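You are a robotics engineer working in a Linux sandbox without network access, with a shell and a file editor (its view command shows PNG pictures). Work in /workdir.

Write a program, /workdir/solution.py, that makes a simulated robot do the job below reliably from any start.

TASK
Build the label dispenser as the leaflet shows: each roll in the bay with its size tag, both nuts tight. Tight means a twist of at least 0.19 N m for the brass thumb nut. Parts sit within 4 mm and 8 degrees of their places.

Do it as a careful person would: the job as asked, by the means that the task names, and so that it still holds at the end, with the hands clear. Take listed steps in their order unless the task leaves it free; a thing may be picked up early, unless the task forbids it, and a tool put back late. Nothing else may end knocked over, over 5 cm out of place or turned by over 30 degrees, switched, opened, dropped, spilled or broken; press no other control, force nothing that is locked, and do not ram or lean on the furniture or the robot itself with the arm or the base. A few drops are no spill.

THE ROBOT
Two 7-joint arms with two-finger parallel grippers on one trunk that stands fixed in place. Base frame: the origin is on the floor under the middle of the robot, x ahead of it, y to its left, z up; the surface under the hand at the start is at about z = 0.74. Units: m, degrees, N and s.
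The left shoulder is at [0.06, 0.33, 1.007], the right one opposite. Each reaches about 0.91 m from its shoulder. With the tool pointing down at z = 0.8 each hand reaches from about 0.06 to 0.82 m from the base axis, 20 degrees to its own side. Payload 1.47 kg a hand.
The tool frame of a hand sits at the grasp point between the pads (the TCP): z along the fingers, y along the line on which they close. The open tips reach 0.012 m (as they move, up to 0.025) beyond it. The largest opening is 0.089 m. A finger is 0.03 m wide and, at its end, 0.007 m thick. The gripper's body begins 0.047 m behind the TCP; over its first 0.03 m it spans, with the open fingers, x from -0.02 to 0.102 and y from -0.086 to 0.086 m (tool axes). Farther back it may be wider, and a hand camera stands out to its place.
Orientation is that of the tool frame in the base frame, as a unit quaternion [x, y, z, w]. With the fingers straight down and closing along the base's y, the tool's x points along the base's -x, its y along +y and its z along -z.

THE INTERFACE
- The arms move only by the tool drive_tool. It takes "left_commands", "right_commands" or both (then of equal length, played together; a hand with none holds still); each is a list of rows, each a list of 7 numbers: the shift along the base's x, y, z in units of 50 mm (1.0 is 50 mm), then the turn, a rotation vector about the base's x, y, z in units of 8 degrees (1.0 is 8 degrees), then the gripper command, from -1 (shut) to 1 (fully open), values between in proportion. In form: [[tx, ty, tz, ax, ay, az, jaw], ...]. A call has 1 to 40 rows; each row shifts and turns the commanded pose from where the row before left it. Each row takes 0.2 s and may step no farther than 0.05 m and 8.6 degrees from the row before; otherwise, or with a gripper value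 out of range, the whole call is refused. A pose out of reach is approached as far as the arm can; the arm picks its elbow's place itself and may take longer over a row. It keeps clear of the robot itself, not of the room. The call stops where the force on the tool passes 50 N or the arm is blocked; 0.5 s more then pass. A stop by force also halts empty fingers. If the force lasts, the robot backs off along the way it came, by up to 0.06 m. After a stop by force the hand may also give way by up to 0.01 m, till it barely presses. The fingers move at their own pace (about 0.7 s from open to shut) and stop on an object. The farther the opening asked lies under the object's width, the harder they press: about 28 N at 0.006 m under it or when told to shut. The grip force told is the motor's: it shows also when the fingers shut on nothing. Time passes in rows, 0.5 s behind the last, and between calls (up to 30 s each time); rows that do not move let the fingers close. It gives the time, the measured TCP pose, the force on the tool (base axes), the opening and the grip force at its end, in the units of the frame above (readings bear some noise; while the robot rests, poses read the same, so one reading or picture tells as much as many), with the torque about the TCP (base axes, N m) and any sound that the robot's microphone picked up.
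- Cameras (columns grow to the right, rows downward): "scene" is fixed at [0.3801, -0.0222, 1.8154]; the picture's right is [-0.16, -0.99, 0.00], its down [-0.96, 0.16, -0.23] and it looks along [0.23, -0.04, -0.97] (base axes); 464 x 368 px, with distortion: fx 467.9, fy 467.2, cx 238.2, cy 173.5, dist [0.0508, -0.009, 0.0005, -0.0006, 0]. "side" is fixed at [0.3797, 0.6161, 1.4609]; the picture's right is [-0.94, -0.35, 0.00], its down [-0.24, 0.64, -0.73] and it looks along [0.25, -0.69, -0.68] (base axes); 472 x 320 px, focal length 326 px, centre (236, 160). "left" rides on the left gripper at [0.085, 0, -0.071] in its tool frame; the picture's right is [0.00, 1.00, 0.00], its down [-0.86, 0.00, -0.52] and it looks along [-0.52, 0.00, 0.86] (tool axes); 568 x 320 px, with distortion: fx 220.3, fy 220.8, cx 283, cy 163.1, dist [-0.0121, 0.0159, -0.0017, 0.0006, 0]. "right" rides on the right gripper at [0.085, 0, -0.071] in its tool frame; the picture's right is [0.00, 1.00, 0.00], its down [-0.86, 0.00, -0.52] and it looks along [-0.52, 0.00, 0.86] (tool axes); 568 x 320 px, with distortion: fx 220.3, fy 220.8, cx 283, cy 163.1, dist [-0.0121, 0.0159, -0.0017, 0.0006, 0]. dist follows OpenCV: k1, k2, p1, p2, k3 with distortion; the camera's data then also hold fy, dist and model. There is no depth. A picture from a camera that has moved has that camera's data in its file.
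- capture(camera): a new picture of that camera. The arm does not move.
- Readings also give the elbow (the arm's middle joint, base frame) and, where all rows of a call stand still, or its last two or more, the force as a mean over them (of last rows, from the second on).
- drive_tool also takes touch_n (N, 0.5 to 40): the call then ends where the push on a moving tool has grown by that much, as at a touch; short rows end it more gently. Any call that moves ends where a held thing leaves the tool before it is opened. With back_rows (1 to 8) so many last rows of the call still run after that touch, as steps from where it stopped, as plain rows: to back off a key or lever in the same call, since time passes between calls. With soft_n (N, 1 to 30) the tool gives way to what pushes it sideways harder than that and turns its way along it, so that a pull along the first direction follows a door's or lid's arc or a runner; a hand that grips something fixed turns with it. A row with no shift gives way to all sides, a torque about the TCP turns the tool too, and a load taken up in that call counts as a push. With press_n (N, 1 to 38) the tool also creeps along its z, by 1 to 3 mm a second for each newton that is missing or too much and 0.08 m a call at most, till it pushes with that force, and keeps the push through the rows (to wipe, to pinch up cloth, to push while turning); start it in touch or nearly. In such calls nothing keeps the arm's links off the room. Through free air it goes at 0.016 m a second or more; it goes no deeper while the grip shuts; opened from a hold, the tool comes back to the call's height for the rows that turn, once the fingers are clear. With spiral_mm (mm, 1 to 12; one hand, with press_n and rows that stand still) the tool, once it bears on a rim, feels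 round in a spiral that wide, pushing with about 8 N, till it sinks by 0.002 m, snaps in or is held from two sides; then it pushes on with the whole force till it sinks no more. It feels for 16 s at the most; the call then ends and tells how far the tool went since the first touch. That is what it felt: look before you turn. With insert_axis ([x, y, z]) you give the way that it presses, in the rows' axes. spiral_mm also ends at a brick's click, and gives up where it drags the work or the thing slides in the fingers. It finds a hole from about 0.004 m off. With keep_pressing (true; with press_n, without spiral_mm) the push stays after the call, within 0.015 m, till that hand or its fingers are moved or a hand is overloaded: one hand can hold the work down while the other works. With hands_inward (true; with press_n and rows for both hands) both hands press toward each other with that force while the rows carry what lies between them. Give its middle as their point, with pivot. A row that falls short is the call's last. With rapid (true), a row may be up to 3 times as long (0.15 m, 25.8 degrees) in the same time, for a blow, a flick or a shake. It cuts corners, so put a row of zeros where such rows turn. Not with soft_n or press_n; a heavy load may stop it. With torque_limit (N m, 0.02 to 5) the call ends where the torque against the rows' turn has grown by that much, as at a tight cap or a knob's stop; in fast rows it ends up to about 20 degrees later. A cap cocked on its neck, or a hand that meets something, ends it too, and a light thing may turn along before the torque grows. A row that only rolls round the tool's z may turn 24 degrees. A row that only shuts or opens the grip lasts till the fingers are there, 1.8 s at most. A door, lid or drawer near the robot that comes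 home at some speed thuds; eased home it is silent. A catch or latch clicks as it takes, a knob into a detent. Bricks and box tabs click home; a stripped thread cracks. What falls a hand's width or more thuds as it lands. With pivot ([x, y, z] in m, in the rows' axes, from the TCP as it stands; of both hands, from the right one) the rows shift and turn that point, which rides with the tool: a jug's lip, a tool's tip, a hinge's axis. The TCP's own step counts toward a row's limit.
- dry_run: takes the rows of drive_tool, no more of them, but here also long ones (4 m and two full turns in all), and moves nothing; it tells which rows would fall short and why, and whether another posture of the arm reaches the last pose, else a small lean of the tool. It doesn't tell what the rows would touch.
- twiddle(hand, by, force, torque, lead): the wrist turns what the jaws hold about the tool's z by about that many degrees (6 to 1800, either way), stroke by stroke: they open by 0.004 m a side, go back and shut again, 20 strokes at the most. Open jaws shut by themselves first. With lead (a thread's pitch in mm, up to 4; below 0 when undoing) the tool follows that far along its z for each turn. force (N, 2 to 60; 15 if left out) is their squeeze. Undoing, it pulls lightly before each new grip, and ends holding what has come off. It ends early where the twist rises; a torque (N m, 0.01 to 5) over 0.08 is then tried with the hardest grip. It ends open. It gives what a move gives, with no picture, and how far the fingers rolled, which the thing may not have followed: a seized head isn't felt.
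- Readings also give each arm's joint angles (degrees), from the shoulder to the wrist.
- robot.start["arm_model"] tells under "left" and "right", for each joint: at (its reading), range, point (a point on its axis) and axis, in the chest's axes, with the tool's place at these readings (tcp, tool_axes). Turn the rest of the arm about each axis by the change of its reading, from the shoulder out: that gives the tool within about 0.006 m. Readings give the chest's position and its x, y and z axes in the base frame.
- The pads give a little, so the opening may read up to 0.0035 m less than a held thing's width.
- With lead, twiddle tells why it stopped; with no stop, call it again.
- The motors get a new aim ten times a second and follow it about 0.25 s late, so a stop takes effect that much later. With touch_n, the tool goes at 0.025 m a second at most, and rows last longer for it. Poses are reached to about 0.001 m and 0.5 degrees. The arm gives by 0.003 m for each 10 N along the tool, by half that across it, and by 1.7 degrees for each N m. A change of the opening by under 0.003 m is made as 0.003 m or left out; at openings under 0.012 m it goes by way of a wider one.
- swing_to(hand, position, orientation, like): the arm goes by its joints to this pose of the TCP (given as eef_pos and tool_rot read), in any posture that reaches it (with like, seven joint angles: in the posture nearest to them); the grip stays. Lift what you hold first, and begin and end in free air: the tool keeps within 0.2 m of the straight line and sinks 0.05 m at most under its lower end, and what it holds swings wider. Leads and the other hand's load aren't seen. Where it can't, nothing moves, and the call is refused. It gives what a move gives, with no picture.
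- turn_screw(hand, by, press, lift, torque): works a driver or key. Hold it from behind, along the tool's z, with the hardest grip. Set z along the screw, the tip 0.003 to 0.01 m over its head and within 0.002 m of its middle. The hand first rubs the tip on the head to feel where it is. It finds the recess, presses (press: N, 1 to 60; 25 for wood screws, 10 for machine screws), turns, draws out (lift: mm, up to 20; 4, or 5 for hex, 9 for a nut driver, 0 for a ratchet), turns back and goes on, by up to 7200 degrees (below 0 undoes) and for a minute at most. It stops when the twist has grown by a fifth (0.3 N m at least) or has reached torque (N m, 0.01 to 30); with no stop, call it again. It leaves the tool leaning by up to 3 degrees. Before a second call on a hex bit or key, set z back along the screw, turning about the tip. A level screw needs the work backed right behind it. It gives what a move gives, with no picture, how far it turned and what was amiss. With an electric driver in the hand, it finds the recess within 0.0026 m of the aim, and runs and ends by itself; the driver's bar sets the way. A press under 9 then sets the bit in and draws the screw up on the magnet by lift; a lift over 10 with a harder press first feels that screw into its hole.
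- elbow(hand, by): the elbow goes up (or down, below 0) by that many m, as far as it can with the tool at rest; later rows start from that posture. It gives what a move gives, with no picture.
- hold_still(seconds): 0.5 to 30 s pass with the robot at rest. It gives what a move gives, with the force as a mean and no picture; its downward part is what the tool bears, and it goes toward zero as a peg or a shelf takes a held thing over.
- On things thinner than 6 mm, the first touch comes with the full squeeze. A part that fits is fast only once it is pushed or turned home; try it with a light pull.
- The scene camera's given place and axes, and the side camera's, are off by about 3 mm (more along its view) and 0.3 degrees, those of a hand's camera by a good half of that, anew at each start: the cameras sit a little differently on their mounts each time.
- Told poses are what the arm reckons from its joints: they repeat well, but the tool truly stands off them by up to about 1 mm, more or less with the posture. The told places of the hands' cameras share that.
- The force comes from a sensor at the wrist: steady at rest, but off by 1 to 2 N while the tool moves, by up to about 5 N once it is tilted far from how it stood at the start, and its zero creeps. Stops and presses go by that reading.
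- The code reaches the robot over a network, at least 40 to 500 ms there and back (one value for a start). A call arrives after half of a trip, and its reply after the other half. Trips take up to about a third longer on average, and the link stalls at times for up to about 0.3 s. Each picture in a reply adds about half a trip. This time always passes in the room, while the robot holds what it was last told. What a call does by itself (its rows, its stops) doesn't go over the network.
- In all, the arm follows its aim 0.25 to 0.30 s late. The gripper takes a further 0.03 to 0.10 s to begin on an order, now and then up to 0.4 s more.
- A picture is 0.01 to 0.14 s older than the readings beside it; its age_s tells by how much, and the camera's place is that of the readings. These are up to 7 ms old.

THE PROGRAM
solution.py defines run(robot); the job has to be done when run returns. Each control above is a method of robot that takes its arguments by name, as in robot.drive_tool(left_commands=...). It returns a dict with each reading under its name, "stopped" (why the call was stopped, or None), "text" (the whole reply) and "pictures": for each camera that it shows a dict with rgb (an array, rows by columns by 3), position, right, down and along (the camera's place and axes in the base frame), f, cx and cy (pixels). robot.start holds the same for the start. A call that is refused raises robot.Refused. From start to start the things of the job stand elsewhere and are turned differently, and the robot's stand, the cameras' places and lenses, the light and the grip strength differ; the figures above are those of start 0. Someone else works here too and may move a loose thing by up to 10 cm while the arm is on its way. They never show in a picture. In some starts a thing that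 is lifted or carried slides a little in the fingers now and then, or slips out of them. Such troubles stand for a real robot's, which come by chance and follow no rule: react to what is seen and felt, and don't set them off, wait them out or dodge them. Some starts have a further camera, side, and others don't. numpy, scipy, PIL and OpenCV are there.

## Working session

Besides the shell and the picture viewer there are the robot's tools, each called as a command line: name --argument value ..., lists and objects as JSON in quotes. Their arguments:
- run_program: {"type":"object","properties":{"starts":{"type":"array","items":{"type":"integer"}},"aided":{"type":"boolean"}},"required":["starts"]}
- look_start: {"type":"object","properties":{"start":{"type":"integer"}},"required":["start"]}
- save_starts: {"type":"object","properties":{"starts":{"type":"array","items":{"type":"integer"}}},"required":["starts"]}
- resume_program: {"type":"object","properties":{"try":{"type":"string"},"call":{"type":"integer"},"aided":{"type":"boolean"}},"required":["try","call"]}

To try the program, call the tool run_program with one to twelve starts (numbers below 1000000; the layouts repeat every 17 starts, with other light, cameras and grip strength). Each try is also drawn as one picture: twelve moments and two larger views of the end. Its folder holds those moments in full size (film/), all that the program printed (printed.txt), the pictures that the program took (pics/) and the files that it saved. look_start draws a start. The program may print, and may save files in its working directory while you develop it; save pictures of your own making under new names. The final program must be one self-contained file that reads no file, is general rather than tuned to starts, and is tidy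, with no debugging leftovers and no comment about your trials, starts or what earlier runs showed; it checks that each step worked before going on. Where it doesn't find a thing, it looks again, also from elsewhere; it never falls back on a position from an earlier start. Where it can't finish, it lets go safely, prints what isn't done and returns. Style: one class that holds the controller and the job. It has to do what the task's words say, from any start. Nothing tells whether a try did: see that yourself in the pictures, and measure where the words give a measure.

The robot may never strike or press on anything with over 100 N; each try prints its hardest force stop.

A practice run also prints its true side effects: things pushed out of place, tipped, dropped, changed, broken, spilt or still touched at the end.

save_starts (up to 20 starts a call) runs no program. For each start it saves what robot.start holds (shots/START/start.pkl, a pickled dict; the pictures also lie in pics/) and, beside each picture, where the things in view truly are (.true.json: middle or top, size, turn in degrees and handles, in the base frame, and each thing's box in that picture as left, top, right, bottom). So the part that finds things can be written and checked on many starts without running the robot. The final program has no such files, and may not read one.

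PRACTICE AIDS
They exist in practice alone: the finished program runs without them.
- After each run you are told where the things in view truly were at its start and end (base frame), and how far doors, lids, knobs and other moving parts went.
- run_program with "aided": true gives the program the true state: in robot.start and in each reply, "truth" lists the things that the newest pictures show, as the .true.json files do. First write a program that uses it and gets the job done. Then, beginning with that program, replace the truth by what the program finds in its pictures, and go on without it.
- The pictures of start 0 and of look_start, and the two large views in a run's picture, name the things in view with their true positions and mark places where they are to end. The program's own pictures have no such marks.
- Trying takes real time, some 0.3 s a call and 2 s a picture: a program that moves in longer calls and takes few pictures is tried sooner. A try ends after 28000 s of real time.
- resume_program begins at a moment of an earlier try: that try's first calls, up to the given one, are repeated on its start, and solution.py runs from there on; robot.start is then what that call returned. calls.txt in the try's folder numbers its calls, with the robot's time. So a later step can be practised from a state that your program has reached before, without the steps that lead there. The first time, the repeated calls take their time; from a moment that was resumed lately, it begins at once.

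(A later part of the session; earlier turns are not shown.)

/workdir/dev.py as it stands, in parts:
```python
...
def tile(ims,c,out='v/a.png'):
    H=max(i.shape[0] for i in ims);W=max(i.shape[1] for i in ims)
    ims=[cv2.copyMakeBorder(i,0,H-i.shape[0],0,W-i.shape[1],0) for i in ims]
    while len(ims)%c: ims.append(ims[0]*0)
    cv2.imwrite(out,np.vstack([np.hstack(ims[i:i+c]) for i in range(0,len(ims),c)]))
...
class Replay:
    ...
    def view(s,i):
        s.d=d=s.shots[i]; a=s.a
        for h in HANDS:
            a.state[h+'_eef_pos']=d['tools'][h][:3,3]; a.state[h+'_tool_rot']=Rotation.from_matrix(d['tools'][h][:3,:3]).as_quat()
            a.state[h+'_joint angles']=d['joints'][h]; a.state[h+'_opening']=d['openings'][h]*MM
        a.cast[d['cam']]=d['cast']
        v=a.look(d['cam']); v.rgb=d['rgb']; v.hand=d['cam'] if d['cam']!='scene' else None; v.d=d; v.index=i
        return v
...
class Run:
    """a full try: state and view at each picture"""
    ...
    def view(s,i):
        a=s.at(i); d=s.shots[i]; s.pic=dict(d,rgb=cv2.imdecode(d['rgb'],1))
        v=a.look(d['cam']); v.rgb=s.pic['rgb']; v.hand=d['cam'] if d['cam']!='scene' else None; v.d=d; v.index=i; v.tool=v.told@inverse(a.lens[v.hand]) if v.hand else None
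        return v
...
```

```bash
cd /workdir && cat src/k_job.py src/x_job.py
```

```text
    # ------------------------------------------------------------ the job

    def persist(self, step, *arguments, tries=12):
        """Does a step, starting it afresh after each setback."""
        for attempt in range(tries):
            try:
                return step(*arguments)
            except (Setback, self.robot.Refused, ValueError) as reason:  # the last: a fit that has nothing to go by
                print('Setback: %s.' % reason)
                self.recover()
                if attempt == tries - 1:
                    raise Setback(str(reason)) from reason
                if self.lying() and (attempt or 'force' in str(reason)):
                    self.follow_base()

    def sits(self, part, views, place):
        """Whether the pictures show a part in its place. Notes its pose if they show it at all."""
        kind, known = part.kind, self.shapes([part]) + self.fixed_shapes()
        place = nearest_twin(kind, place, part.pose)
        spread = np.array([MM] * 3 + [min(4 * DEG, 1.5 * MM / kind.model.radius)] * 3)
        near = refine(kind, [dulled(view) if kind.glossy else view for view in views], place, known, spread / 2,
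                      reaches=((1.5, 1.2, 1), (.8, .7)))
        fits = [self.fit(part, views, T, spread) for T in (place, part.pose)[:1 + kind.lettered]]
        fit = max(near, *fits, key=lambda other: other.edges + .06 * (other is near))
        if not convincing(fit):
            return False
        if kind.lettered and any(shows_face(view, fit.pose, known) for view in views):
            fit.pose = letter_up(views, fit.pose, known)
        part.pose = fit.pose
        error = gap(nearest_twin(kind, place, fit.pose), fit.pose)
        if kind.model.radius > .1:  # a slender part's turn about itself hardly shows
            error[3:] = np.cross(error[3:], place[:3, :3] @ kind.length)
        return np.linalg.norm(error[:3]) < 3.2 * MM and np.linalg.norm(error[3:]) < min(6 * DEG, 5 * MM / kind.model.radius)

    def place(self, part):
        """Gets a part into its seat, in as many moves as that takes."""
        goal = shifted(self.seat(part), part.kind.drop * part.kind.threaded * Z)
        for _ in range(7):
            views = self.locate(part)
            error = gap(nearest_twin(part.kind, goal, part.pose), part.pose)
            if np.linalg.norm(error[:3]) < .01 and np.linalg.norm(error[3:]) < 1 and self.sits(part, views, goal):
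                return
            self.review(part, views)
            move = self.next_move(part)
            missed = sum(np.linalg.norm((bad - part.pose)[:3, 3]) < .045 for bad in self.failed)
            low = apply(part.pose, part.kind.model.corners)[:, 2].max() < self.table + .016
            if not move or (move.cost > 9 or low and missed > 1) and self.rng.random() < .5:
                self.drag(part)
                continue
            cameras = self.carry(move, views if move.part is part else self.locate(move.part))
            if not move.aside and self.sits(part, self.steady_views(cameras), goal):
                return
        raise Setback('the %s does not stay in its seat' % part.kind.name)

    def tighten(self, nut):
        """Runs a nut down its stud and tries its twist."""
        seat, width = self.seat(nut), nut.kind.width
        hand = self.nearer_hand(seat[:3, 3])
        centre = np.r_[seat[:2, 3], np.clip(nut.pose[2, 3], seat[2, 3], seat[2, 3] + nut.kind.drop)]
        tools = np.array([pose(centre + (fingertip(width) - 1) * MM * Z, self.base.pose[:3, :3] @ downward(yaw))
                          for yaw in range(0, 360, 15)])
        self.clear_sweep(nut, tools)
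        self.park(OTHER[hand])
        joints, reached = postures(self.arms[hand], tools[::12])
        start = tools[::12][(np.abs(joints[:, 6]) + 999 * ~reached).argmin()]
        self.travel(hand, start, down=False)
        self.drive(hand, opening=width + 12, wait=2)
        if self.come_down(hand, start) > 2.5 * MM:
            raise Setback('the fingers touch something on the way to the nut')
        for _ in range(8):
            reply = self.note(self.robot.twiddle(hand=hand, by=720, force=15, torque=TWIST, lead=PITCH))
            sunk = min((start - self.tool(hand))[2, 3], centre[2] - seat[2, 3])
            self.unwind(hand, start[:3, 3] - sunk * Z)
            if 'twist' in (reply['stopped'] or ''):
                break
        self.drive(hand, opening=0)
        rows = [[0, 0, 0, 0, 0, -1.2 / 8, -1]] * 40  # far enough for the pads to bear on a flat of the knurl
        tight = self.gripping(hand, width) and 'torque' in (self.note(self.robot.drive_tool(
            **{hand + '_commands': rows}, torque_limit=.85 * TWIST))['stopped'] or '')
        self.drive(hand, opening=width + 12, wait=2)
        self.rise(hand, .04)
        nut.pose = seat
        if not self.sits(nut, self.close_views(nut), seat):
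            self.locate(nut)
            raise Setback('the nut is not down on the strips')
        if not tight:
            raise Setback('the nut is not tight yet')

    def clear_sweep(self, nut, tools):
        """Takes rolls away that the hand would meet as it turns through some poses."""
        model = hand_model(nut.kind.width + 14)
        for other in self.neighbours(nut, tools[0, :3, 3], .11):
            ground = np.zeros(MAP_SIZE, np.float32)
            stamp(ground, other.kind.model, other.pose)
            if headroom(widened(ground, 5), tools, np.vstack([model.fingers, model.body])).min() < .012:
                views = self.locate(other)
                move = self.make_room(other, tools[0, :3, 3])
                if move:
                    self.carry(move, views)
                    self.locate(other)

    def build(self):
        """Puts in what is still missing, in the leaflet's order."""
        for part in self.parts:
            if not part.done:
                self.persist(self.place, part)
                if part.kind.threaded:
                    self.persist(self.tighten, part, tries=6)
                part.pose[2, 3], part.done = self.seat(part)[2, 3], True

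    def inspect(self):
        """Looks once more at the tags and rolls, which nothing holds down."""
        views = self.scan([(apply(self.base.pose, [-.02, y, .04]), (.08, .07)) for y in (-.07, .07)], .22, 3)
        tags = [(apply(self.base.pose, [-.086, y, .03]), (.005, .05)) for y in (-.067, .067)]
        views += self.scan(tags, .16, 1, facing=self.base.pose[:3, 0])
        for part in self.parts:
            if part.kind.name.endswith(('tag', 'roll')):
                part.done = self.sits(part, views, self.seat(part))

    def work(self):
        try:
            self.persist(self.survey, tries=3)
            self.build()
            self.inspect()
            self.build()
        except Setback:
            pass
        for hand in HANDS:
            try:
                self.persist(self.park, hand, tries=2)
            except Setback:
                print('The %s hand could not be taken aside.' % hand)
        left = [part.kind.name for part in self.parts if not part.done]
        print('Not done: %s.' % ', '.join(left) if left else 'The dispenser is built.')


def run(robot):
    Assembler(robot).work()
```

```bash
cd /workdir && ls runs | tail -20; ls runs/034* | head; cat runs/034*/printed.txt; sed -n 1,80p runs/034*/log.txt | cut -c1-200
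```

```text
030_start187
031_start187
031_start196
031_start204
031_start205
031_start206
031_start207
032_start208
032_start209
032_start210
032_start211
032_start212
032_start213
032_start214
032_start215
032_start216
032_start217
032_start218
032_start219
034_start213
calls.txt
film
film.png
log.txt
pics
printed.txt
shots.pkl
snaps.pkl
solution.py
start.pkl
Setback: stopped (left hand): the held thing left the tool; the commanded pose is now the measured one.
Setback: the fingers miss the M tag.
Setback: stopped (right hand): the held thing left the tool; the commanded pose is now the measured one.
Setback: the fingers miss the M tag.
Setback: stopped in row 3 (right hand): the force on the tool changed by as much as was asked; the commanded pose now lies on the row's line, as far along as the tool got.
Setback: the fingers miss the M tag.
Setback: the M tag is nowhere to be seen.
Setback: the fingers miss the M tag.
Setback: the fingers miss the M tag.
Setback: the fingers miss the M tag.
Setback: no hand can get at the M tag.
Setback: the fingers miss the M tag.
Not done: M tag, M roll.
c713  p0   t1610 cpu   4 ===== 14 S tag
c718  p2   t1618 cpu   5   locate S tag e0.90 c0.91 s0.9 [563.7   0.  763.4] axis [ 0.2  0.1 10. ] moved 2.3
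c718  p2   t1618 cpu   6   search S tag 2 e0.90 c0.91 s0.9 [563.6  -0.1 763.4] [-0.2  0.2 10. ]
c725  p4   t1629 cpu   7   locate S tag e0.94 c0.84 s0.8 [563.2   0.5 763.9] axis [ 0.5 -0.1 10. ] moved 2.0
c725  p4   t1629 cpu   8   search S tag 2 e0.94 c0.84 s0.8 [563.2   0.5 763.9] [ 0.1  0.5 10. ]
c725  p4   t1629 cpu   9   sits True e0.96 c0.73 s0.8 [-0.3  0.3 -0.2] mm [ 0.6  2.  -0.4] deg
c725  p4   t1629 cpu   9 ===== 15 XL roll
c731  p6   t1641 cpu   9   locate XL roll e0.86 c0.50 s1.4 [724.7 249.8 782.2] axis [  0.  -10.   -0.1] moved 1.6
c731  p6   t1641 cpu  12   plan XL roll left 2.8 w68 o80 back0 tilt 29/33 at [-8.  0.  5.]
c735  p6   t1653 cpu  12   weight -1.3
c736  p7   t1653 cpu  12   sight e0.89 c0.91 s0.4 [ 0.4  0.  -0.3] mm [-0.  0. -0.] deg
c742  p7   t1669 cpu  12   clasped w67.7 off -0.3 {'yielding': np.False_} [-0.1  0.   0.3] mm [0. 0. 0.] deg [0.0, -1.1, 1.4] [0.23, -0.06, 0.07]
c753  p9   t1688 cpu  13   hold 3.1 e0.90 c0.97 s1.2 [ 0.6 -0.6 -0.9] mm [-2.2 -0.  -0.7] deg
c756  p11  t1691 cpu  13   hold 0.3 e0.91 c0.97 s1.2 [-0.1  0.2 -0. ] mm [ 0.  0. -0.] deg
c761  p11  t1700 cpu  13    short 1.6 F [-0.6 -1.1  1.6]
c765  p13  t1704 cpu  14   sits True e0.90 c0.95 s1.1 [ 0.2 -0.2 -0.3] mm [ 0.2 -0.  -0.1] deg
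c765  p13  t1704 cpu  14 ===== 16 L roll
c771  p15  t1714 cpu  14   locate L roll e0.79 c0.94 s1.5 [619.7 139.6 785.3] axis [  0. -10.  -0.] moved 1.2
c771  p15  t1714 cpu  15   plan L roll right 0.9 w72 o84 back0 tilt 15/14 at [-9.  0. -2.]
c776  p15  t1725 cpu  15   weight -0.4
c777  p16  t1725 cpu  15   sight e0.79 c0.91 s0.7 [-0.  -0.6 -1. ] mm [ 0.   0.  -0.2] deg
c783  p16  t1738 cpu  15   clasped w71.6 off -0.7 {'yielding': np.False_} [0.4 0.1 0.4] mm [-0.1 -0.3  0. ] deg [-0.5, 0.3, 2.3] [-0.03, -0.18, -0.02]
c792  p18  t1756 cpu  16   hold 1.2 e0.85 c0.84 s1.4 [ 0.1  0.8 -0.7] mm [-0.  -0.   0.1] deg
c803  p20  t1771 cpu  17   sits True e0.80 c0.94 s1.2 [ 0.3  0.2 -1. ] mm [ 1. -0.  0.] deg
c803  p20  t1771 cpu  17 ===== 17 M roll
c809  p22  t1779 cpu  17   locate M roll e0.78 c0.50 s1.4 [724.8 139.  786.5] axis [ -0.1 -10.    0.1] moved 1.6
c809  p22  t1779 cpu  17   plan M roll left 1.3 w76 o88 back0 tilt 0/14 at [9. 0. 0.]
c812  p22  t1786 cpu  18   weight -0.5
c813  p23  t1786 cpu  18   sight e0.63 c0.88 s0.8 [-0.2 -0.  -0.1] mm [ 0.  -0.  -0.1] deg
c819  p23  t1801 cpu  18   clasped w75.6 off 0.2 {'yielding': np.False_} [0.  0.  0.1] mm [0. 0. 0.] deg [0.4, -0.2, 0.5] [-0.01, 0.01, 0.05]
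c831  p25  t1823 cpu  19   hold 1.2 e0.79 c0.68 s1.2 [-0.1  1.  -0.4] mm [-0.   0.   0.1] deg
c841  p27  t1837 cpu  19   sits True e0.89 c0.74 s0.8 [-0.4 -0.1 -0.2] mm [-0.7  0.  -0.1] deg
c841  p27  t1837 cpu  19 ===== 18 S roll
c847  p29  t1845 cpu  20   locate S roll e0.79 c0.89 s1.5 [619.6 249.1 780.3] axis [  0.1 -10.    0.2] moved 1.8
c847  p29  t1845 cpu  20   plan S roll left 0.9 w64 o76 back0 tilt 15/14 at [-9.  0.  2.]
c850  p29  t1852 cpu  20   weight -0.5
c851  p30  t1852 cpu  20   sight e0.81 c0.50 s0.7 [-0.   0.5 -0.2] mm [ 0.   0.  -0.6] deg
c855  p30  t1862 cpu  20   clasped w63.7 off -0.5 {'yielding': np.False_} [0.1 0.  0.2] mm [0. 0. 0.] deg [0.2, -0.7, 1.0] [0.08, -0.05, 0.08]
c863  p32  t1879 cpu  21   hold 0.3 e0.84 c0.61 s1.3 [-0.1  0.2 -0.2] mm [ 0. -0. -0.] deg
c873  p34  t1893 cpu  21   sits False e0.91 c0.10 s0.6 [-0.4 -0.3 -0.8] mm [ 0. -0. -0.] deg
c881  p36  t1906 cpu  22   locate S roll e0.84 c0.50 s1.0 [682.8  -0.8 802.3] axis [ -0.  -10.    0.1] moved 1.4
c881  p36  t1906 cpu  24   search S roll 2 e0.84 c0.50 s1.0 [682.8  -0.8 802.3] [ 0.5 10.   0.1]
c881  p36  t1906 cpu  25   sits True e0.83 c0.50 s1.0 [-0.2 -0.7  0.1] mm [-0.  0. -0.] deg
c900  p44  t1936 cpu  26   sits True e0.77 c0.96 s3.3 [-0.3  0.6  0.7] mm [0.7 1.8 1. ] deg
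c900  p44  t1936 cpu  27   sits True e0.70 c0.96 s4.2 [-0.2  0.6  0.2] mm [0.7 0.5 0.1] deg
c900  p44  t1936 cpu  28   sits False e0.50 c0.33 s3.9 [0. 0. 0.] mm [0. 0. 0.] deg
c900  p44  t1936 cpu  29   sits True e0.77 c0.87 s3.8 [0.2 0.3 0.6] mm [ 0.4 -0.9 -0. ] deg
c900  p44  t1936 cpu  29   sits True e0.77 c0.68 s3.3 [-0.3 -0.2 -0.4] mm [ 0.4 -0.  -0.2] deg
c900  p44  t1936 cpu  30   sits True e0.81 c0.94 s3.1 [-0.8  0.5 -0.3] mm [ 0.1 -0.   0.1] deg
c900  p44  t1936 cpu  30   sits False e0.69 c0.25 s3.0 [-0.4 -0.1  0. ] mm [-0.7  0.  -0.1] deg
c900  p44  t1936 cpu  31   sits True e0.83 c0.75 s2.5 [-0.2 -0.7 -0.6] mm [-1.   0.  -0.5] deg
c900  p44  t1936 cpu  31 ===== 13 M tag
c907  p46  t1953 cpu  31   locate M tag e0.60 c0.33 s0.8 [559.3 -66.5 763.6] axis [ 1.4 -0.3  9.9] moved 7.7
c907  p46  t1953 cpu  33   search M tag 2 e0.54 c0.43 s1.5 [ 565.  -127.2  807.4] [ 8.2  5.5 -1.4]
c915  p49  t1969 cpu  36   search M tag 5 e0.79 c0.50 s0.7 [627.   47.7 742.6] [-0.1 -7.5 -6.7]
c925  p51  t1992 cpu  37   locate M tag e0.86 c0.50 s0.2 [631.   41.5 735.8] axis [-0.2 -7.8 -6.2] moved 11.6
c925  p51  t1992 cpu  39   search M tag 2 e0.52 c0.83 s1.1 [714.7  42.  768.4] [ 1.3  5.  -8.5]
c929  p53  t2001 cpu  39   locate M tag e0.37 c0.24 s1.0 [721.6  36.4 769.2] axis [-4.   4.7  7.8] moved 9.6
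c929  p53  t2001 cpu  41   search M tag 2 e0.52 c0.50 s0.4 [648.4 -13.2 807.6] [ 2.6  4.  -8.8]
c954  p65  t2041 cpu  47   search M tag 12 e0.88 c0.95 s3.6 [504.1 290.7 749.8] [ 0.1 10.   0. ]
c960  p67  t2054 cpu  47   locate M tag e0.86 c0.96 s1.5 [504.4 290.9 749.7] axis [10.  -0.2 -0.1] moved 1.1
c960  p67  t2054 cpu  48   search M tag 2 e0.86 c0.97 s1.5 [504.2 290.9 749.7] [ -0.2 -10.    0.1]
c960  p67  t2054 cpu  53   plan M tag left 4.5 w30 o42 back0 tilt 14/0 at [  0.  -3. -19.] PASS w3 at [0. 0. 4.] [340.   0. 890.]
c964  p67  t2067 cpu  54   weight -0.5
c965  p68  t2067 cpu  54   sight e0.89 c0.95 s0.6 [-0.2 -0.   0.1] mm [-0.  -0.   0.1] deg
c971  p68  t2080 cpu  54   clasped w29.9 off 1.4 {'yielding': np.False_} [0.1 0.2 0. ] mm [0. 0. 0.] deg [0.0, -0.4, 0.5] [0.07, -0.06, 0.09]
c974  p68  t2084 cpu  54      stop swing_to left stopped (left hand): the held thing left the tool; the commanded pose  z166.8 F [-0.8 -1.4  1.2] T [0.21, -0.11, 0.14] w0.0
c974  p68  t2086 cpu  54   SETBACK <run_path>.Setback: stopped (left hand): the held thing left the tool; the commanded pose is now the measured one | e0.89 c0.95 s0.6
c975  p68  t2087 cpu  54 ===== 13 M tag
c981  p70  t2095 cpu  54   locate M tag e0.24 c0.26 s1.5 [431.2 114.2 764.4] axis [-6.9 -5.8  4.3] moved 6.6
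c981  p70  t2095 cpu  55   search M tag 2 e0.91 c0.98 s1.5 [414.1 105.  741.5] [  0.1 -10.    0.1]
c986  p72  t2104 cpu  56   locate M tag e0.89 c0.98 s1.5 [413.8 104.8 742. ] axis [-10.    0.5  -0. ] moved 1.0
c986  p72  t2104 cpu  56   search M tag 2 e0.87 c0.98 s1.5 [414.  104.7 742. ] [-0.1 10.   0. ]
c986  p72  t2104 cpu  62   plan M tag right 5.3 w30 o42 back0 tilt 15/0 at [  0.  -3. -19.] PASS w3 at [0. 0. 4.] [340.   0. 890.]
c993  p72  t2126 cpu  62   weight -0.5
c994  p73  t2126 cpu  62   sight e0.91 c0.94 s0.6 [ 0. -0. -0.] mm [-0.  0. -0.] deg
c1001 p73  t2140 cpu  63   SETBACK <run_path>.Setback: the fingers miss the M tag | e0.91 c0.94 s0.6
c1015 p77  t2159 cpu  64   base [0. 0. 0.] mm [0. 0. 0.] deg e0.61 c0.88 s1.0
c1015 p77  t2159 cpu  64 ===== 13 M tag
c1021 p79  t2172 cpu  65   locate M tag e0.93 c0.98 s1.5 [414.  105.2 741.7] axis [-10.    0.6   0.1] moved 1.2
```

```bash
cd /workdir && cat runs/032_start213/printed.txt; sed -n 660,800p runs/032_start213/calls.txt | cut -c1-200
```

```text
Setback: there is no free way for the right hand.
Setback: the S tag has slipped out of the fingers.
Setback: the S tag does not go into its seat.
Setback: the S tag does not go into its seat.
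The dispenser is built.
660 1520.0 s hold_still
661 1522.2 s swing_to
662 1523.8 s drive_tool
663 1525.8 s swing_to
664 1530.8 s drive_tool
665 1532.6 s drive_tool
666 1534.9 s swing_to
667 1537.0 s swing_to
668 1538.6 s drive_tool
669 1538.8 s capture
670 1539.2 s capture
671 1540.7 s drive_tool
672 1541.9 s drive_tool
673 1543.1 s drive_tool
674 1543.3 s capture
675 1543.7 s capture
676 1545.3 s drive_tool
677 1546.5 s drive_tool
678 1547.6 s drive_tool
679 1548.8 s drive_tool
680 1550.0 s drive_tool
681 1551.2 s drive_tool
682 1552.6 s drive_tool
683 1554.4 s drive_tool
684 1555.8 s drive_tool
685 1558.3 s drive_tool
686 1558.5 s capture
687 1558.9 s capture
688 1560.6 s drive_tool
689 1563.0 s swing_to
690 1565.4 s drive_tool
691 1565.6 s capture
692 1568.3 s swing_to
693 1568.6 s capture
694 1572.5 s swing_to
695 1574.3 s drive_tool
696 1575.5 s hold_still
697 1575.8 s capture
698 1577.3 s drive_tool
699 1582.5 s drive_tool
700 1584.0 s drive_tool
701 1586.6 s drive_tool
702 1588.8 s drive_tool
703 1590.0 s hold_still
704 1591.7 s drive_tool
705 1593.3 s swing_to
706 1596.1 s drive_tool
707 1597.9 s drive_tool
708 1600.0 s swing_to
709 1601.4 s drive_tool
710 1606.0 s swing_to
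711 1607.1 s drive_tool
712 1608.7 s drive_tool
713 1609.0 s capture
714 1610.4 s drive_tool
715 1614.8 s swing_to
716 1615.0 s capture
717 1619.0 s swing_to
718 1619.2 s capture
719 1621.5 s swing_to
720 1622.7 s drive_tool
721 1622.9 s capture
722 1629.1 s swing_to
723 1631.7 s swing_to
724 1633.1 s drive_tool
725 1634.3 s hold_still
726 1634.5 s capture
727 1636.0 s drive_tool
728 1644.8 s drive_tool
729 1646.2 s drive_tool
730 1648.1 s drive_tool
731 1650.3 s drive_tool
732 1652.1 s swing_to
733 1653.8 s swing_to
734 1655.4 s drive_tool
735 1657.1 s swing_to
736 1660.3 s drive_tool
737 1662.1 s drive_tool
738 1664.9 s swing_to
739 1667.7 s swing_to
740 1667.9 s capture
741 1668.2 s capture
742 1669.9 s drive_tool
743 1671.1 s drive_tool
744 1672.3 s drive_tool
745 1673.5 s drive_tool
746 1674.7 s drive_tool
747 1677.2 s drive_tool
748 1679.8 s drive_tool
749 1682.0 s drive_tool
750 1684.6 s drive_tool
751 1684.8 s capture
752 1685.2 s capture
753 1686.9 s drive_tool
754 1689.7 s swing_to
755 1691.7 s drive_tool
756 1691.9 s capture
757 1696.1 s swing_to
758 1696.4 s capture
759 1699.6 s swing_to
760 1702.2 s swing_to
761 1704.5 s swing_to
762 1705.9 s drive_tool
763 1707.1 s hold_still
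764 1707.3 s capture
765 1708.9 s drive_tool
766 1710.0 s drive_tool
767 1711.2 s drive_tool
768 1716.4 s drive_tool
769 1718.0 s drive_tool
770 1719.8 s drive_tool
771 1722.0 s drive_tool
772 1723.6 s drive_tool
773 1725.9 s swing_to
774 1729.9 s drive_tool
775 1731.7 s drive_tool
776 1735.1 s swing_to
777 1738.5 s swing_to
778 1738.8 s capture
779 1739.1 s capture
780 1740.8 s drive_tool
781 1742.0 s drive_tool
782 1743.1 s drive_tool
783 1744.3 s drive_tool
784 1745.5 s drive_tool
785 1746.7 s drive_tool
786 1749.5 s drive_tool
787 1751.0 s drive_tool
788 1752.4 s drive_tool
789 1755.0 s drive_tool
790 1755.2 s capture
791 1755.6 s capture
792 1757.5 s swing_to
793 1757.7 s capture
794 1759.7 s swing_to
795 1761.4 s swing_to
796 1762.7 s drive_tool
797 1763.0 s capture
798 1767.8 s swing_to
799 1769.0 s drive_tool
800 1770.2 s hold_still
```

```bash
cd /workdir && export OMP_NUM_THREADS=1 OPENBLAS_NUM_THREADS=1; cat dev.py; ls runs/034_start213/pics | head -60 | tr '\n' ' '; ls runs/034_start213/film
```

```text
import pickle,glob,sys
open('/tmp/all.py','w').write(''.join(open(_f).read() for _f in sorted(glob.glob('/workdir/src/[a-y]_*.py')))); exec(compile(open('/tmp/all.py').read(),'/tmp/all.py','exec'))
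np.set_printoptions(suppress=True,precision=2,linewidth=200)
def load(run):
    V=[]
    for d in pickle.load(open(run+'/shots.pkl','rb')):
        v=make_view(d,d.get('cast',(0,0))); v.rgb=d['rgb']; v.d=d; v.name=d.get('name',''); v.hand=d['cam'] if d['cam'] in('left','right') else None; V.append(v)
    return V
def draw(v,items,s=3,crop=None,others=(),flip=True,gain=1.,col=None):
    im=np.clip(v.rgb*gain,0,255).astype(np.uint8)[:,:,::-1]
    im=cv2.resize(np.ascontiguousarray(im),None,fx=s,fy=s,interpolation=cv2.INTER_CUBIC); allp=[]
    for k,(m,T) in enumerate(items):
        p,t=visible_edges(v,m,T,others)
        if not len(p): continue
        uv=project(v,apply(inverse(v.pose)@T,p)); allp.append(uv)
        for u in (uv+.5)*s-.5: cv2.circle(im,(int(u[0]*16),int(u[1]*16)),14,col or [(0,255,0),(255,0,255),(0,255,255),(255,255,0)][k%4],-1,cv2.LINE_AA,4)
    if crop is not None:
        if isinstance(crop,tuple) and len(crop)==3:
            c=project(v,apply(inverse(v.pose),crop[0])); w,h=crop[1:]
            x0=int(np.clip(c[0]-w/2,0,v.size[0]-w)); y0=int(np.clip(c[1]-h/2,0,v.size[1]-h)); crop=(x0,y0,x0+w,y0+h)
        im=im[int(crop[1]*s):int(crop[3]*s),int(crop[0]*s):int(crop[2]*s)]
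    return np.ascontiguousarray(im[::-1,::-1]) if flip and v.hand else im
def tile(ims,c,out='v/a.png'):
    H=max(i.shape[0] for i in ims);W=max(i.shape[1] for i in ims)
    ims=[cv2.copyMakeBorder(i,0,H-i.shape[0],0,W-i.shape[1],0) for i in ims]
    while len(ims)%c: ims.append(ims[0]*0)
    cv2.imwrite(out,np.vstack([np.hstack(ims[i:i+c]) for i in range(0,len(ims),c)]))
def rect(v,o,a,b,ra,rb,s=6,gain=1.,g=10):
    """plane rectification: o origin (m), axes a (right), b (up), ranges in mm, s px/mm, with grid ticks"""
    A,B=np.meshgrid(np.arange(ra[0],ra[1],1/s),np.arange(rb[1],rb[0],-1/s))
    P=np.array(o)+(A[...,None]*a+B[...,None]*b)*MM
    uv=project(v,apply(inverse(v.pose),P)).astype(np.float32)
    im=np.clip(cv2.remap(v.rgb,uv,None,cv2.INTER_CUBIC)*gain,0,255).astype(np.uint8)[:,:,::-1].copy()
    for i in range(-(-ra[0]//g)*g,ra[1],g):
        cv2.putText(im,str(i),(int((i-ra[0])*s),10),0,.35,(0,255,0))
        for j in range(-(-rb[0]//g)*g,rb[1],g):
            cv2.drawMarker(im,(int((i-ra[0])*s),int((rb[1]-j)*s)),(0,255,0),0,5)
    for j in range(-(-rb[0]//g)*g,rb[1],g): cv2.putText(im,str(j),(0,int((rb[1]-j)*s)),0,.35,(0,255,0))
    return im
import time
class Replay:
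    """feeds saved shots to an Assembler"""
    def __init__(s,run,start=None):
        s.shots=pickle.load(open(run+'/shots.pkl','rb'))
        try: s.start=pickle.load(open(run+'/start.pkl','rb'))
        except FileNotFoundError: s.start=pickle.load(open('shots/%s/start.pkl'%run.split('start')[-1],'rb'))
        s.a=Assembler(s)
    def capture(s,camera): return {'pictures':{camera:s.d}}
    def view(s,i):
        s.d=d=s.shots[i]; a=s.a
        for h in HANDS:
            a.state[h+'_eef_pos']=d['tools'][h][:3,3]; a.state[h+'_tool_rot']=Rotation.from_matrix(d['tools'][h][:3,:3]).as_quat()
            a.state[h+'_joint angles']=d['joints'][h]; a.state[h+'_opening']=d['openings'][h]*MM
        a.cast[d['cam']]=d['cast']
        v=a.look(d['cam']); v.rgb=d['rgb']; v.hand=d['cam'] if d['cam']!='scene' else None; v.d=d; v.index=i
        return v
LAY={0:(.65,-.1),1:(.6,-.15),2:(.65,-.05),3:(.5,-.05),4:(.6,0),5:(.5,0),6:(.55,0),7:(.6,0),8:(.55,-.1),9:(.65,-.1),10:(.5,0),11:(.6,0),12:(.65,0),13:(.5,0),14:(.55,0),15:(.5,-.1),16:(.6,0)}
def true_base(s): return pose([*LAY[s%17],.74])
import json
NAME={'notched cheek':'cheek','roll divider':'divider','bed roller':'roller','peel bar':'silver strip','brake bar':'red strip','brass thumb nut':'nut'}
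for _a,_b in(('small','S'),('medium','M'),('large','L'),('extra large','XL')): NAME[_a+' size roll']=_b+' roll'; NAME[_a+' size tag']=_b+' tag'
def truth(s):
    out=[]
    for f in glob.glob('shots/%d/pics/*.true.json'%(s%17))+glob.glob('shots/%d/pics/*.true.json'%(s%17+17)):
        d=json.load(open(f)); d=d if isinstance(d,list) else d.get('things',d)
        for t in d:
            if t['name'] in NAME and not any(o['name']==t['name'] and np.linalg.norm(np.subtract(o['centre'],t['centre']))<.005 for o in out): out.append(t)
    return out
def survey_views(run):
    R=Replay(run); st=pickle.load(open(run+'/state.pkl','rb')); a=R.a
    a.mount.update(st['mount']); a.base.pose=st['base']; a.table=st['base'][2,3]
    return a,[R.view(i) for i in range(len(R.shots))]
def tpose(t):
    n=NAME[t['name']]; y=t['yaw']
    R=turn(Z,y+90) if n in('cheek','divider') else turn(Z,y+90)@turn(X,90) if 'roll ' in n+' ' else turn(Z,y+90)@turn(X,90) if n=='roller' else turn(Z,y)
    return n,pose(t['centre'],R)
class Run:
    """a full try: state and view at each picture"""
    def __init__(s,run):
        if not run.startswith('runs'): run=glob.glob('runs/%s*'%run)[0]
        s.shots=pickle.load(open(run+'/shots.pkl','rb')); s.start=pickle.load(open(run+'/start.pkl','rb')); s.snaps=pickle.load(open(run+'/snaps.pkl','rb'))
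        s.n=int(run.split('start')[-1]); s.a=Assembler(s); s.final=s.snaps[-1]
    def capture(s,camera): return {'pictures':{camera:s.pic}}
    def at(s,i):
        d=s.shots[i]; a=s.a; n=d['snap']
        for h in HANDS:
            a.state[h+'_eef_pos']=d['tools'][h][:3,3]; a.state[h+'_tool_rot']=Rotation.from_matrix(d['tools'][h][:3,:3]).as_quat()
            a.state[h+'_joint angles']=d['joints'][h]; a.state[h+'_opening']=d['openings'][h]*MM
        m=n if n["base"] is not None and (i>6 or n["call"]>100) else s.final
        a.base.pose=m['base']; a.table=m['table']; a.mount=dict(m['mount']); a.drift.update(m.get('drift',{})); a.cast=dict(s.final['cast']); a.jaw=dict(n['jaw'])
        for h in HANDS: a.misreadings[h]=[-a.drift[h]]
        for p,x in zip(a.parts,n['parts']): p.pose,p.hold,p.done=x; p.seen=p.pose; p.width=p.kind.width
        a.held={h:None if k is None else a.parts[k] for h,k in n['held'].items()}
        return a
    def view(s,i):
        a=s.at(i); d=s.shots[i]; s.pic=dict(d,rgb=cv2.imdecode(d['rgb'],1))
        v=a.look(d['cam']); v.rgb=s.pic['rgb']; v.hand=d['cam'] if d['cam']!='scene' else None; v.d=d; v.index=i; v.tool=v.told@inverse(a.lens[v.hand]) if v.hand else None
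        return v
def G(A,B):
    e=gap(A,B); return '%s mm %s deg'%(e[:3]*1000,e[3:]/DEG)
def F(f): return 'e%.2f c%.2f s%.1f'%(f.edges,f.colour,f.seen)
class Pics:
    """a try of the final build: only its pictures"""
    def __init__(s,run):
        s.n=int(run.split('start')[-1]); s.start=pickle.load(open('shots/%d/start.pkl'%s.n,'rb')); s.a=a=Assembler(s)
        s.files={int(f.split('/')[-1].split('_')[0]):f for f in glob.glob('runs/%s/pics/*.png'%run)}
        ids=[i for i in sorted(s.files) if i and 'scene' not in s.files[i]][:6]
        a.base.pose=true_base(s.n); a.calibrate([s.view(i) for i in ids])
    def capture(s,camera): return {'pictures':{camera:s.pic}}
    def view(s,i,opening=88.8):
        a=s.a; f=s.files[i]; cam=f[:-4].split('_')[-1]; s.pic=dict(json.load(open(f[:-3]+'json')),rgb=cv2.imread(f)[:,:,::-1].copy())
        for h in HANDS:
            T=camera_pose(s.pic)@inverse(a.lens[h]) if h==cam else a.parking(h)
            a.state[h+'_eef_pos']=T[:3,3]; a.state[h+'_tool_rot']=Rotation.from_matrix(T[:3,:3]).as_quat(); a.state[h+'_opening']=opening*MM
            a.state[h+'_joint angles']=postures(a.arms[h],a.parking(h))[0][0]
        v=a.look(cam); v.rgb=s.pic['rgb']; v.hand=cam; v.index=i
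        return v
1000_right.json 1000_right.png 1002_left.json 1002_left.png 1004_left.json 1004_left.png 1006_left.json 1006_left.png 1008_left.json 1008_left.png 1010_right.json 1010_right.png 1012_right.json 1012_right.png 1014_right.json 1014_right.png 1017_right.json 1017_right.png 1020_left.json 1020_left.png 1023_left.json 1023_left.png 1029_left.json 1029_left.png 1042_left.json 1042_left.png 1045_left.json 1045_left.png 1048_left.json 1048_left.png 1050_left.json 1050_left.png 1058_right.json 1058_right.png 1070_right.json 1070_right.png 1073_right.json 1073_right.png 1075_right.json 1075_right.png 1079_right.json 1079_right.png 1083_left.json 1083_left.png 1086_left.json 1086_left.png 1093_right.json 1093_right.png 1107_right.json 1107_right.png 1110_right.json 1110_right.png 1112_right.json 1112_right.png 1116_right.json 1116_right.png 1120_left.json 1120_left.png 1122_left.json 1122_left.png 00_0s.png
01_74s.png
02_165s.png
03_328s.png
04_507s.png
05_895s.png
06_1133s.png
07_1587s.png
08_1953s.png
09_2678s.png
10_3126s.png
11_3574s.png
```

```bash
cd /workdir && export OMP_NUM_THREADS=1 OPENBLAS_NUM_THREADS=1; cat > t86.py <<'E'
from dev import *
R=Run('034_start213')
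ims=[]
for i in (0,1,2,3,42,43,44,45):
    v=R.view(i); ims.append(cv2.resize(np.ascontiguousarray(v.rgb[::-1,::-1,::-1]),None,fx=1.3,fy=1.3))
tile(ims,2)
E
python t86.py
```

```text
(no output)
```

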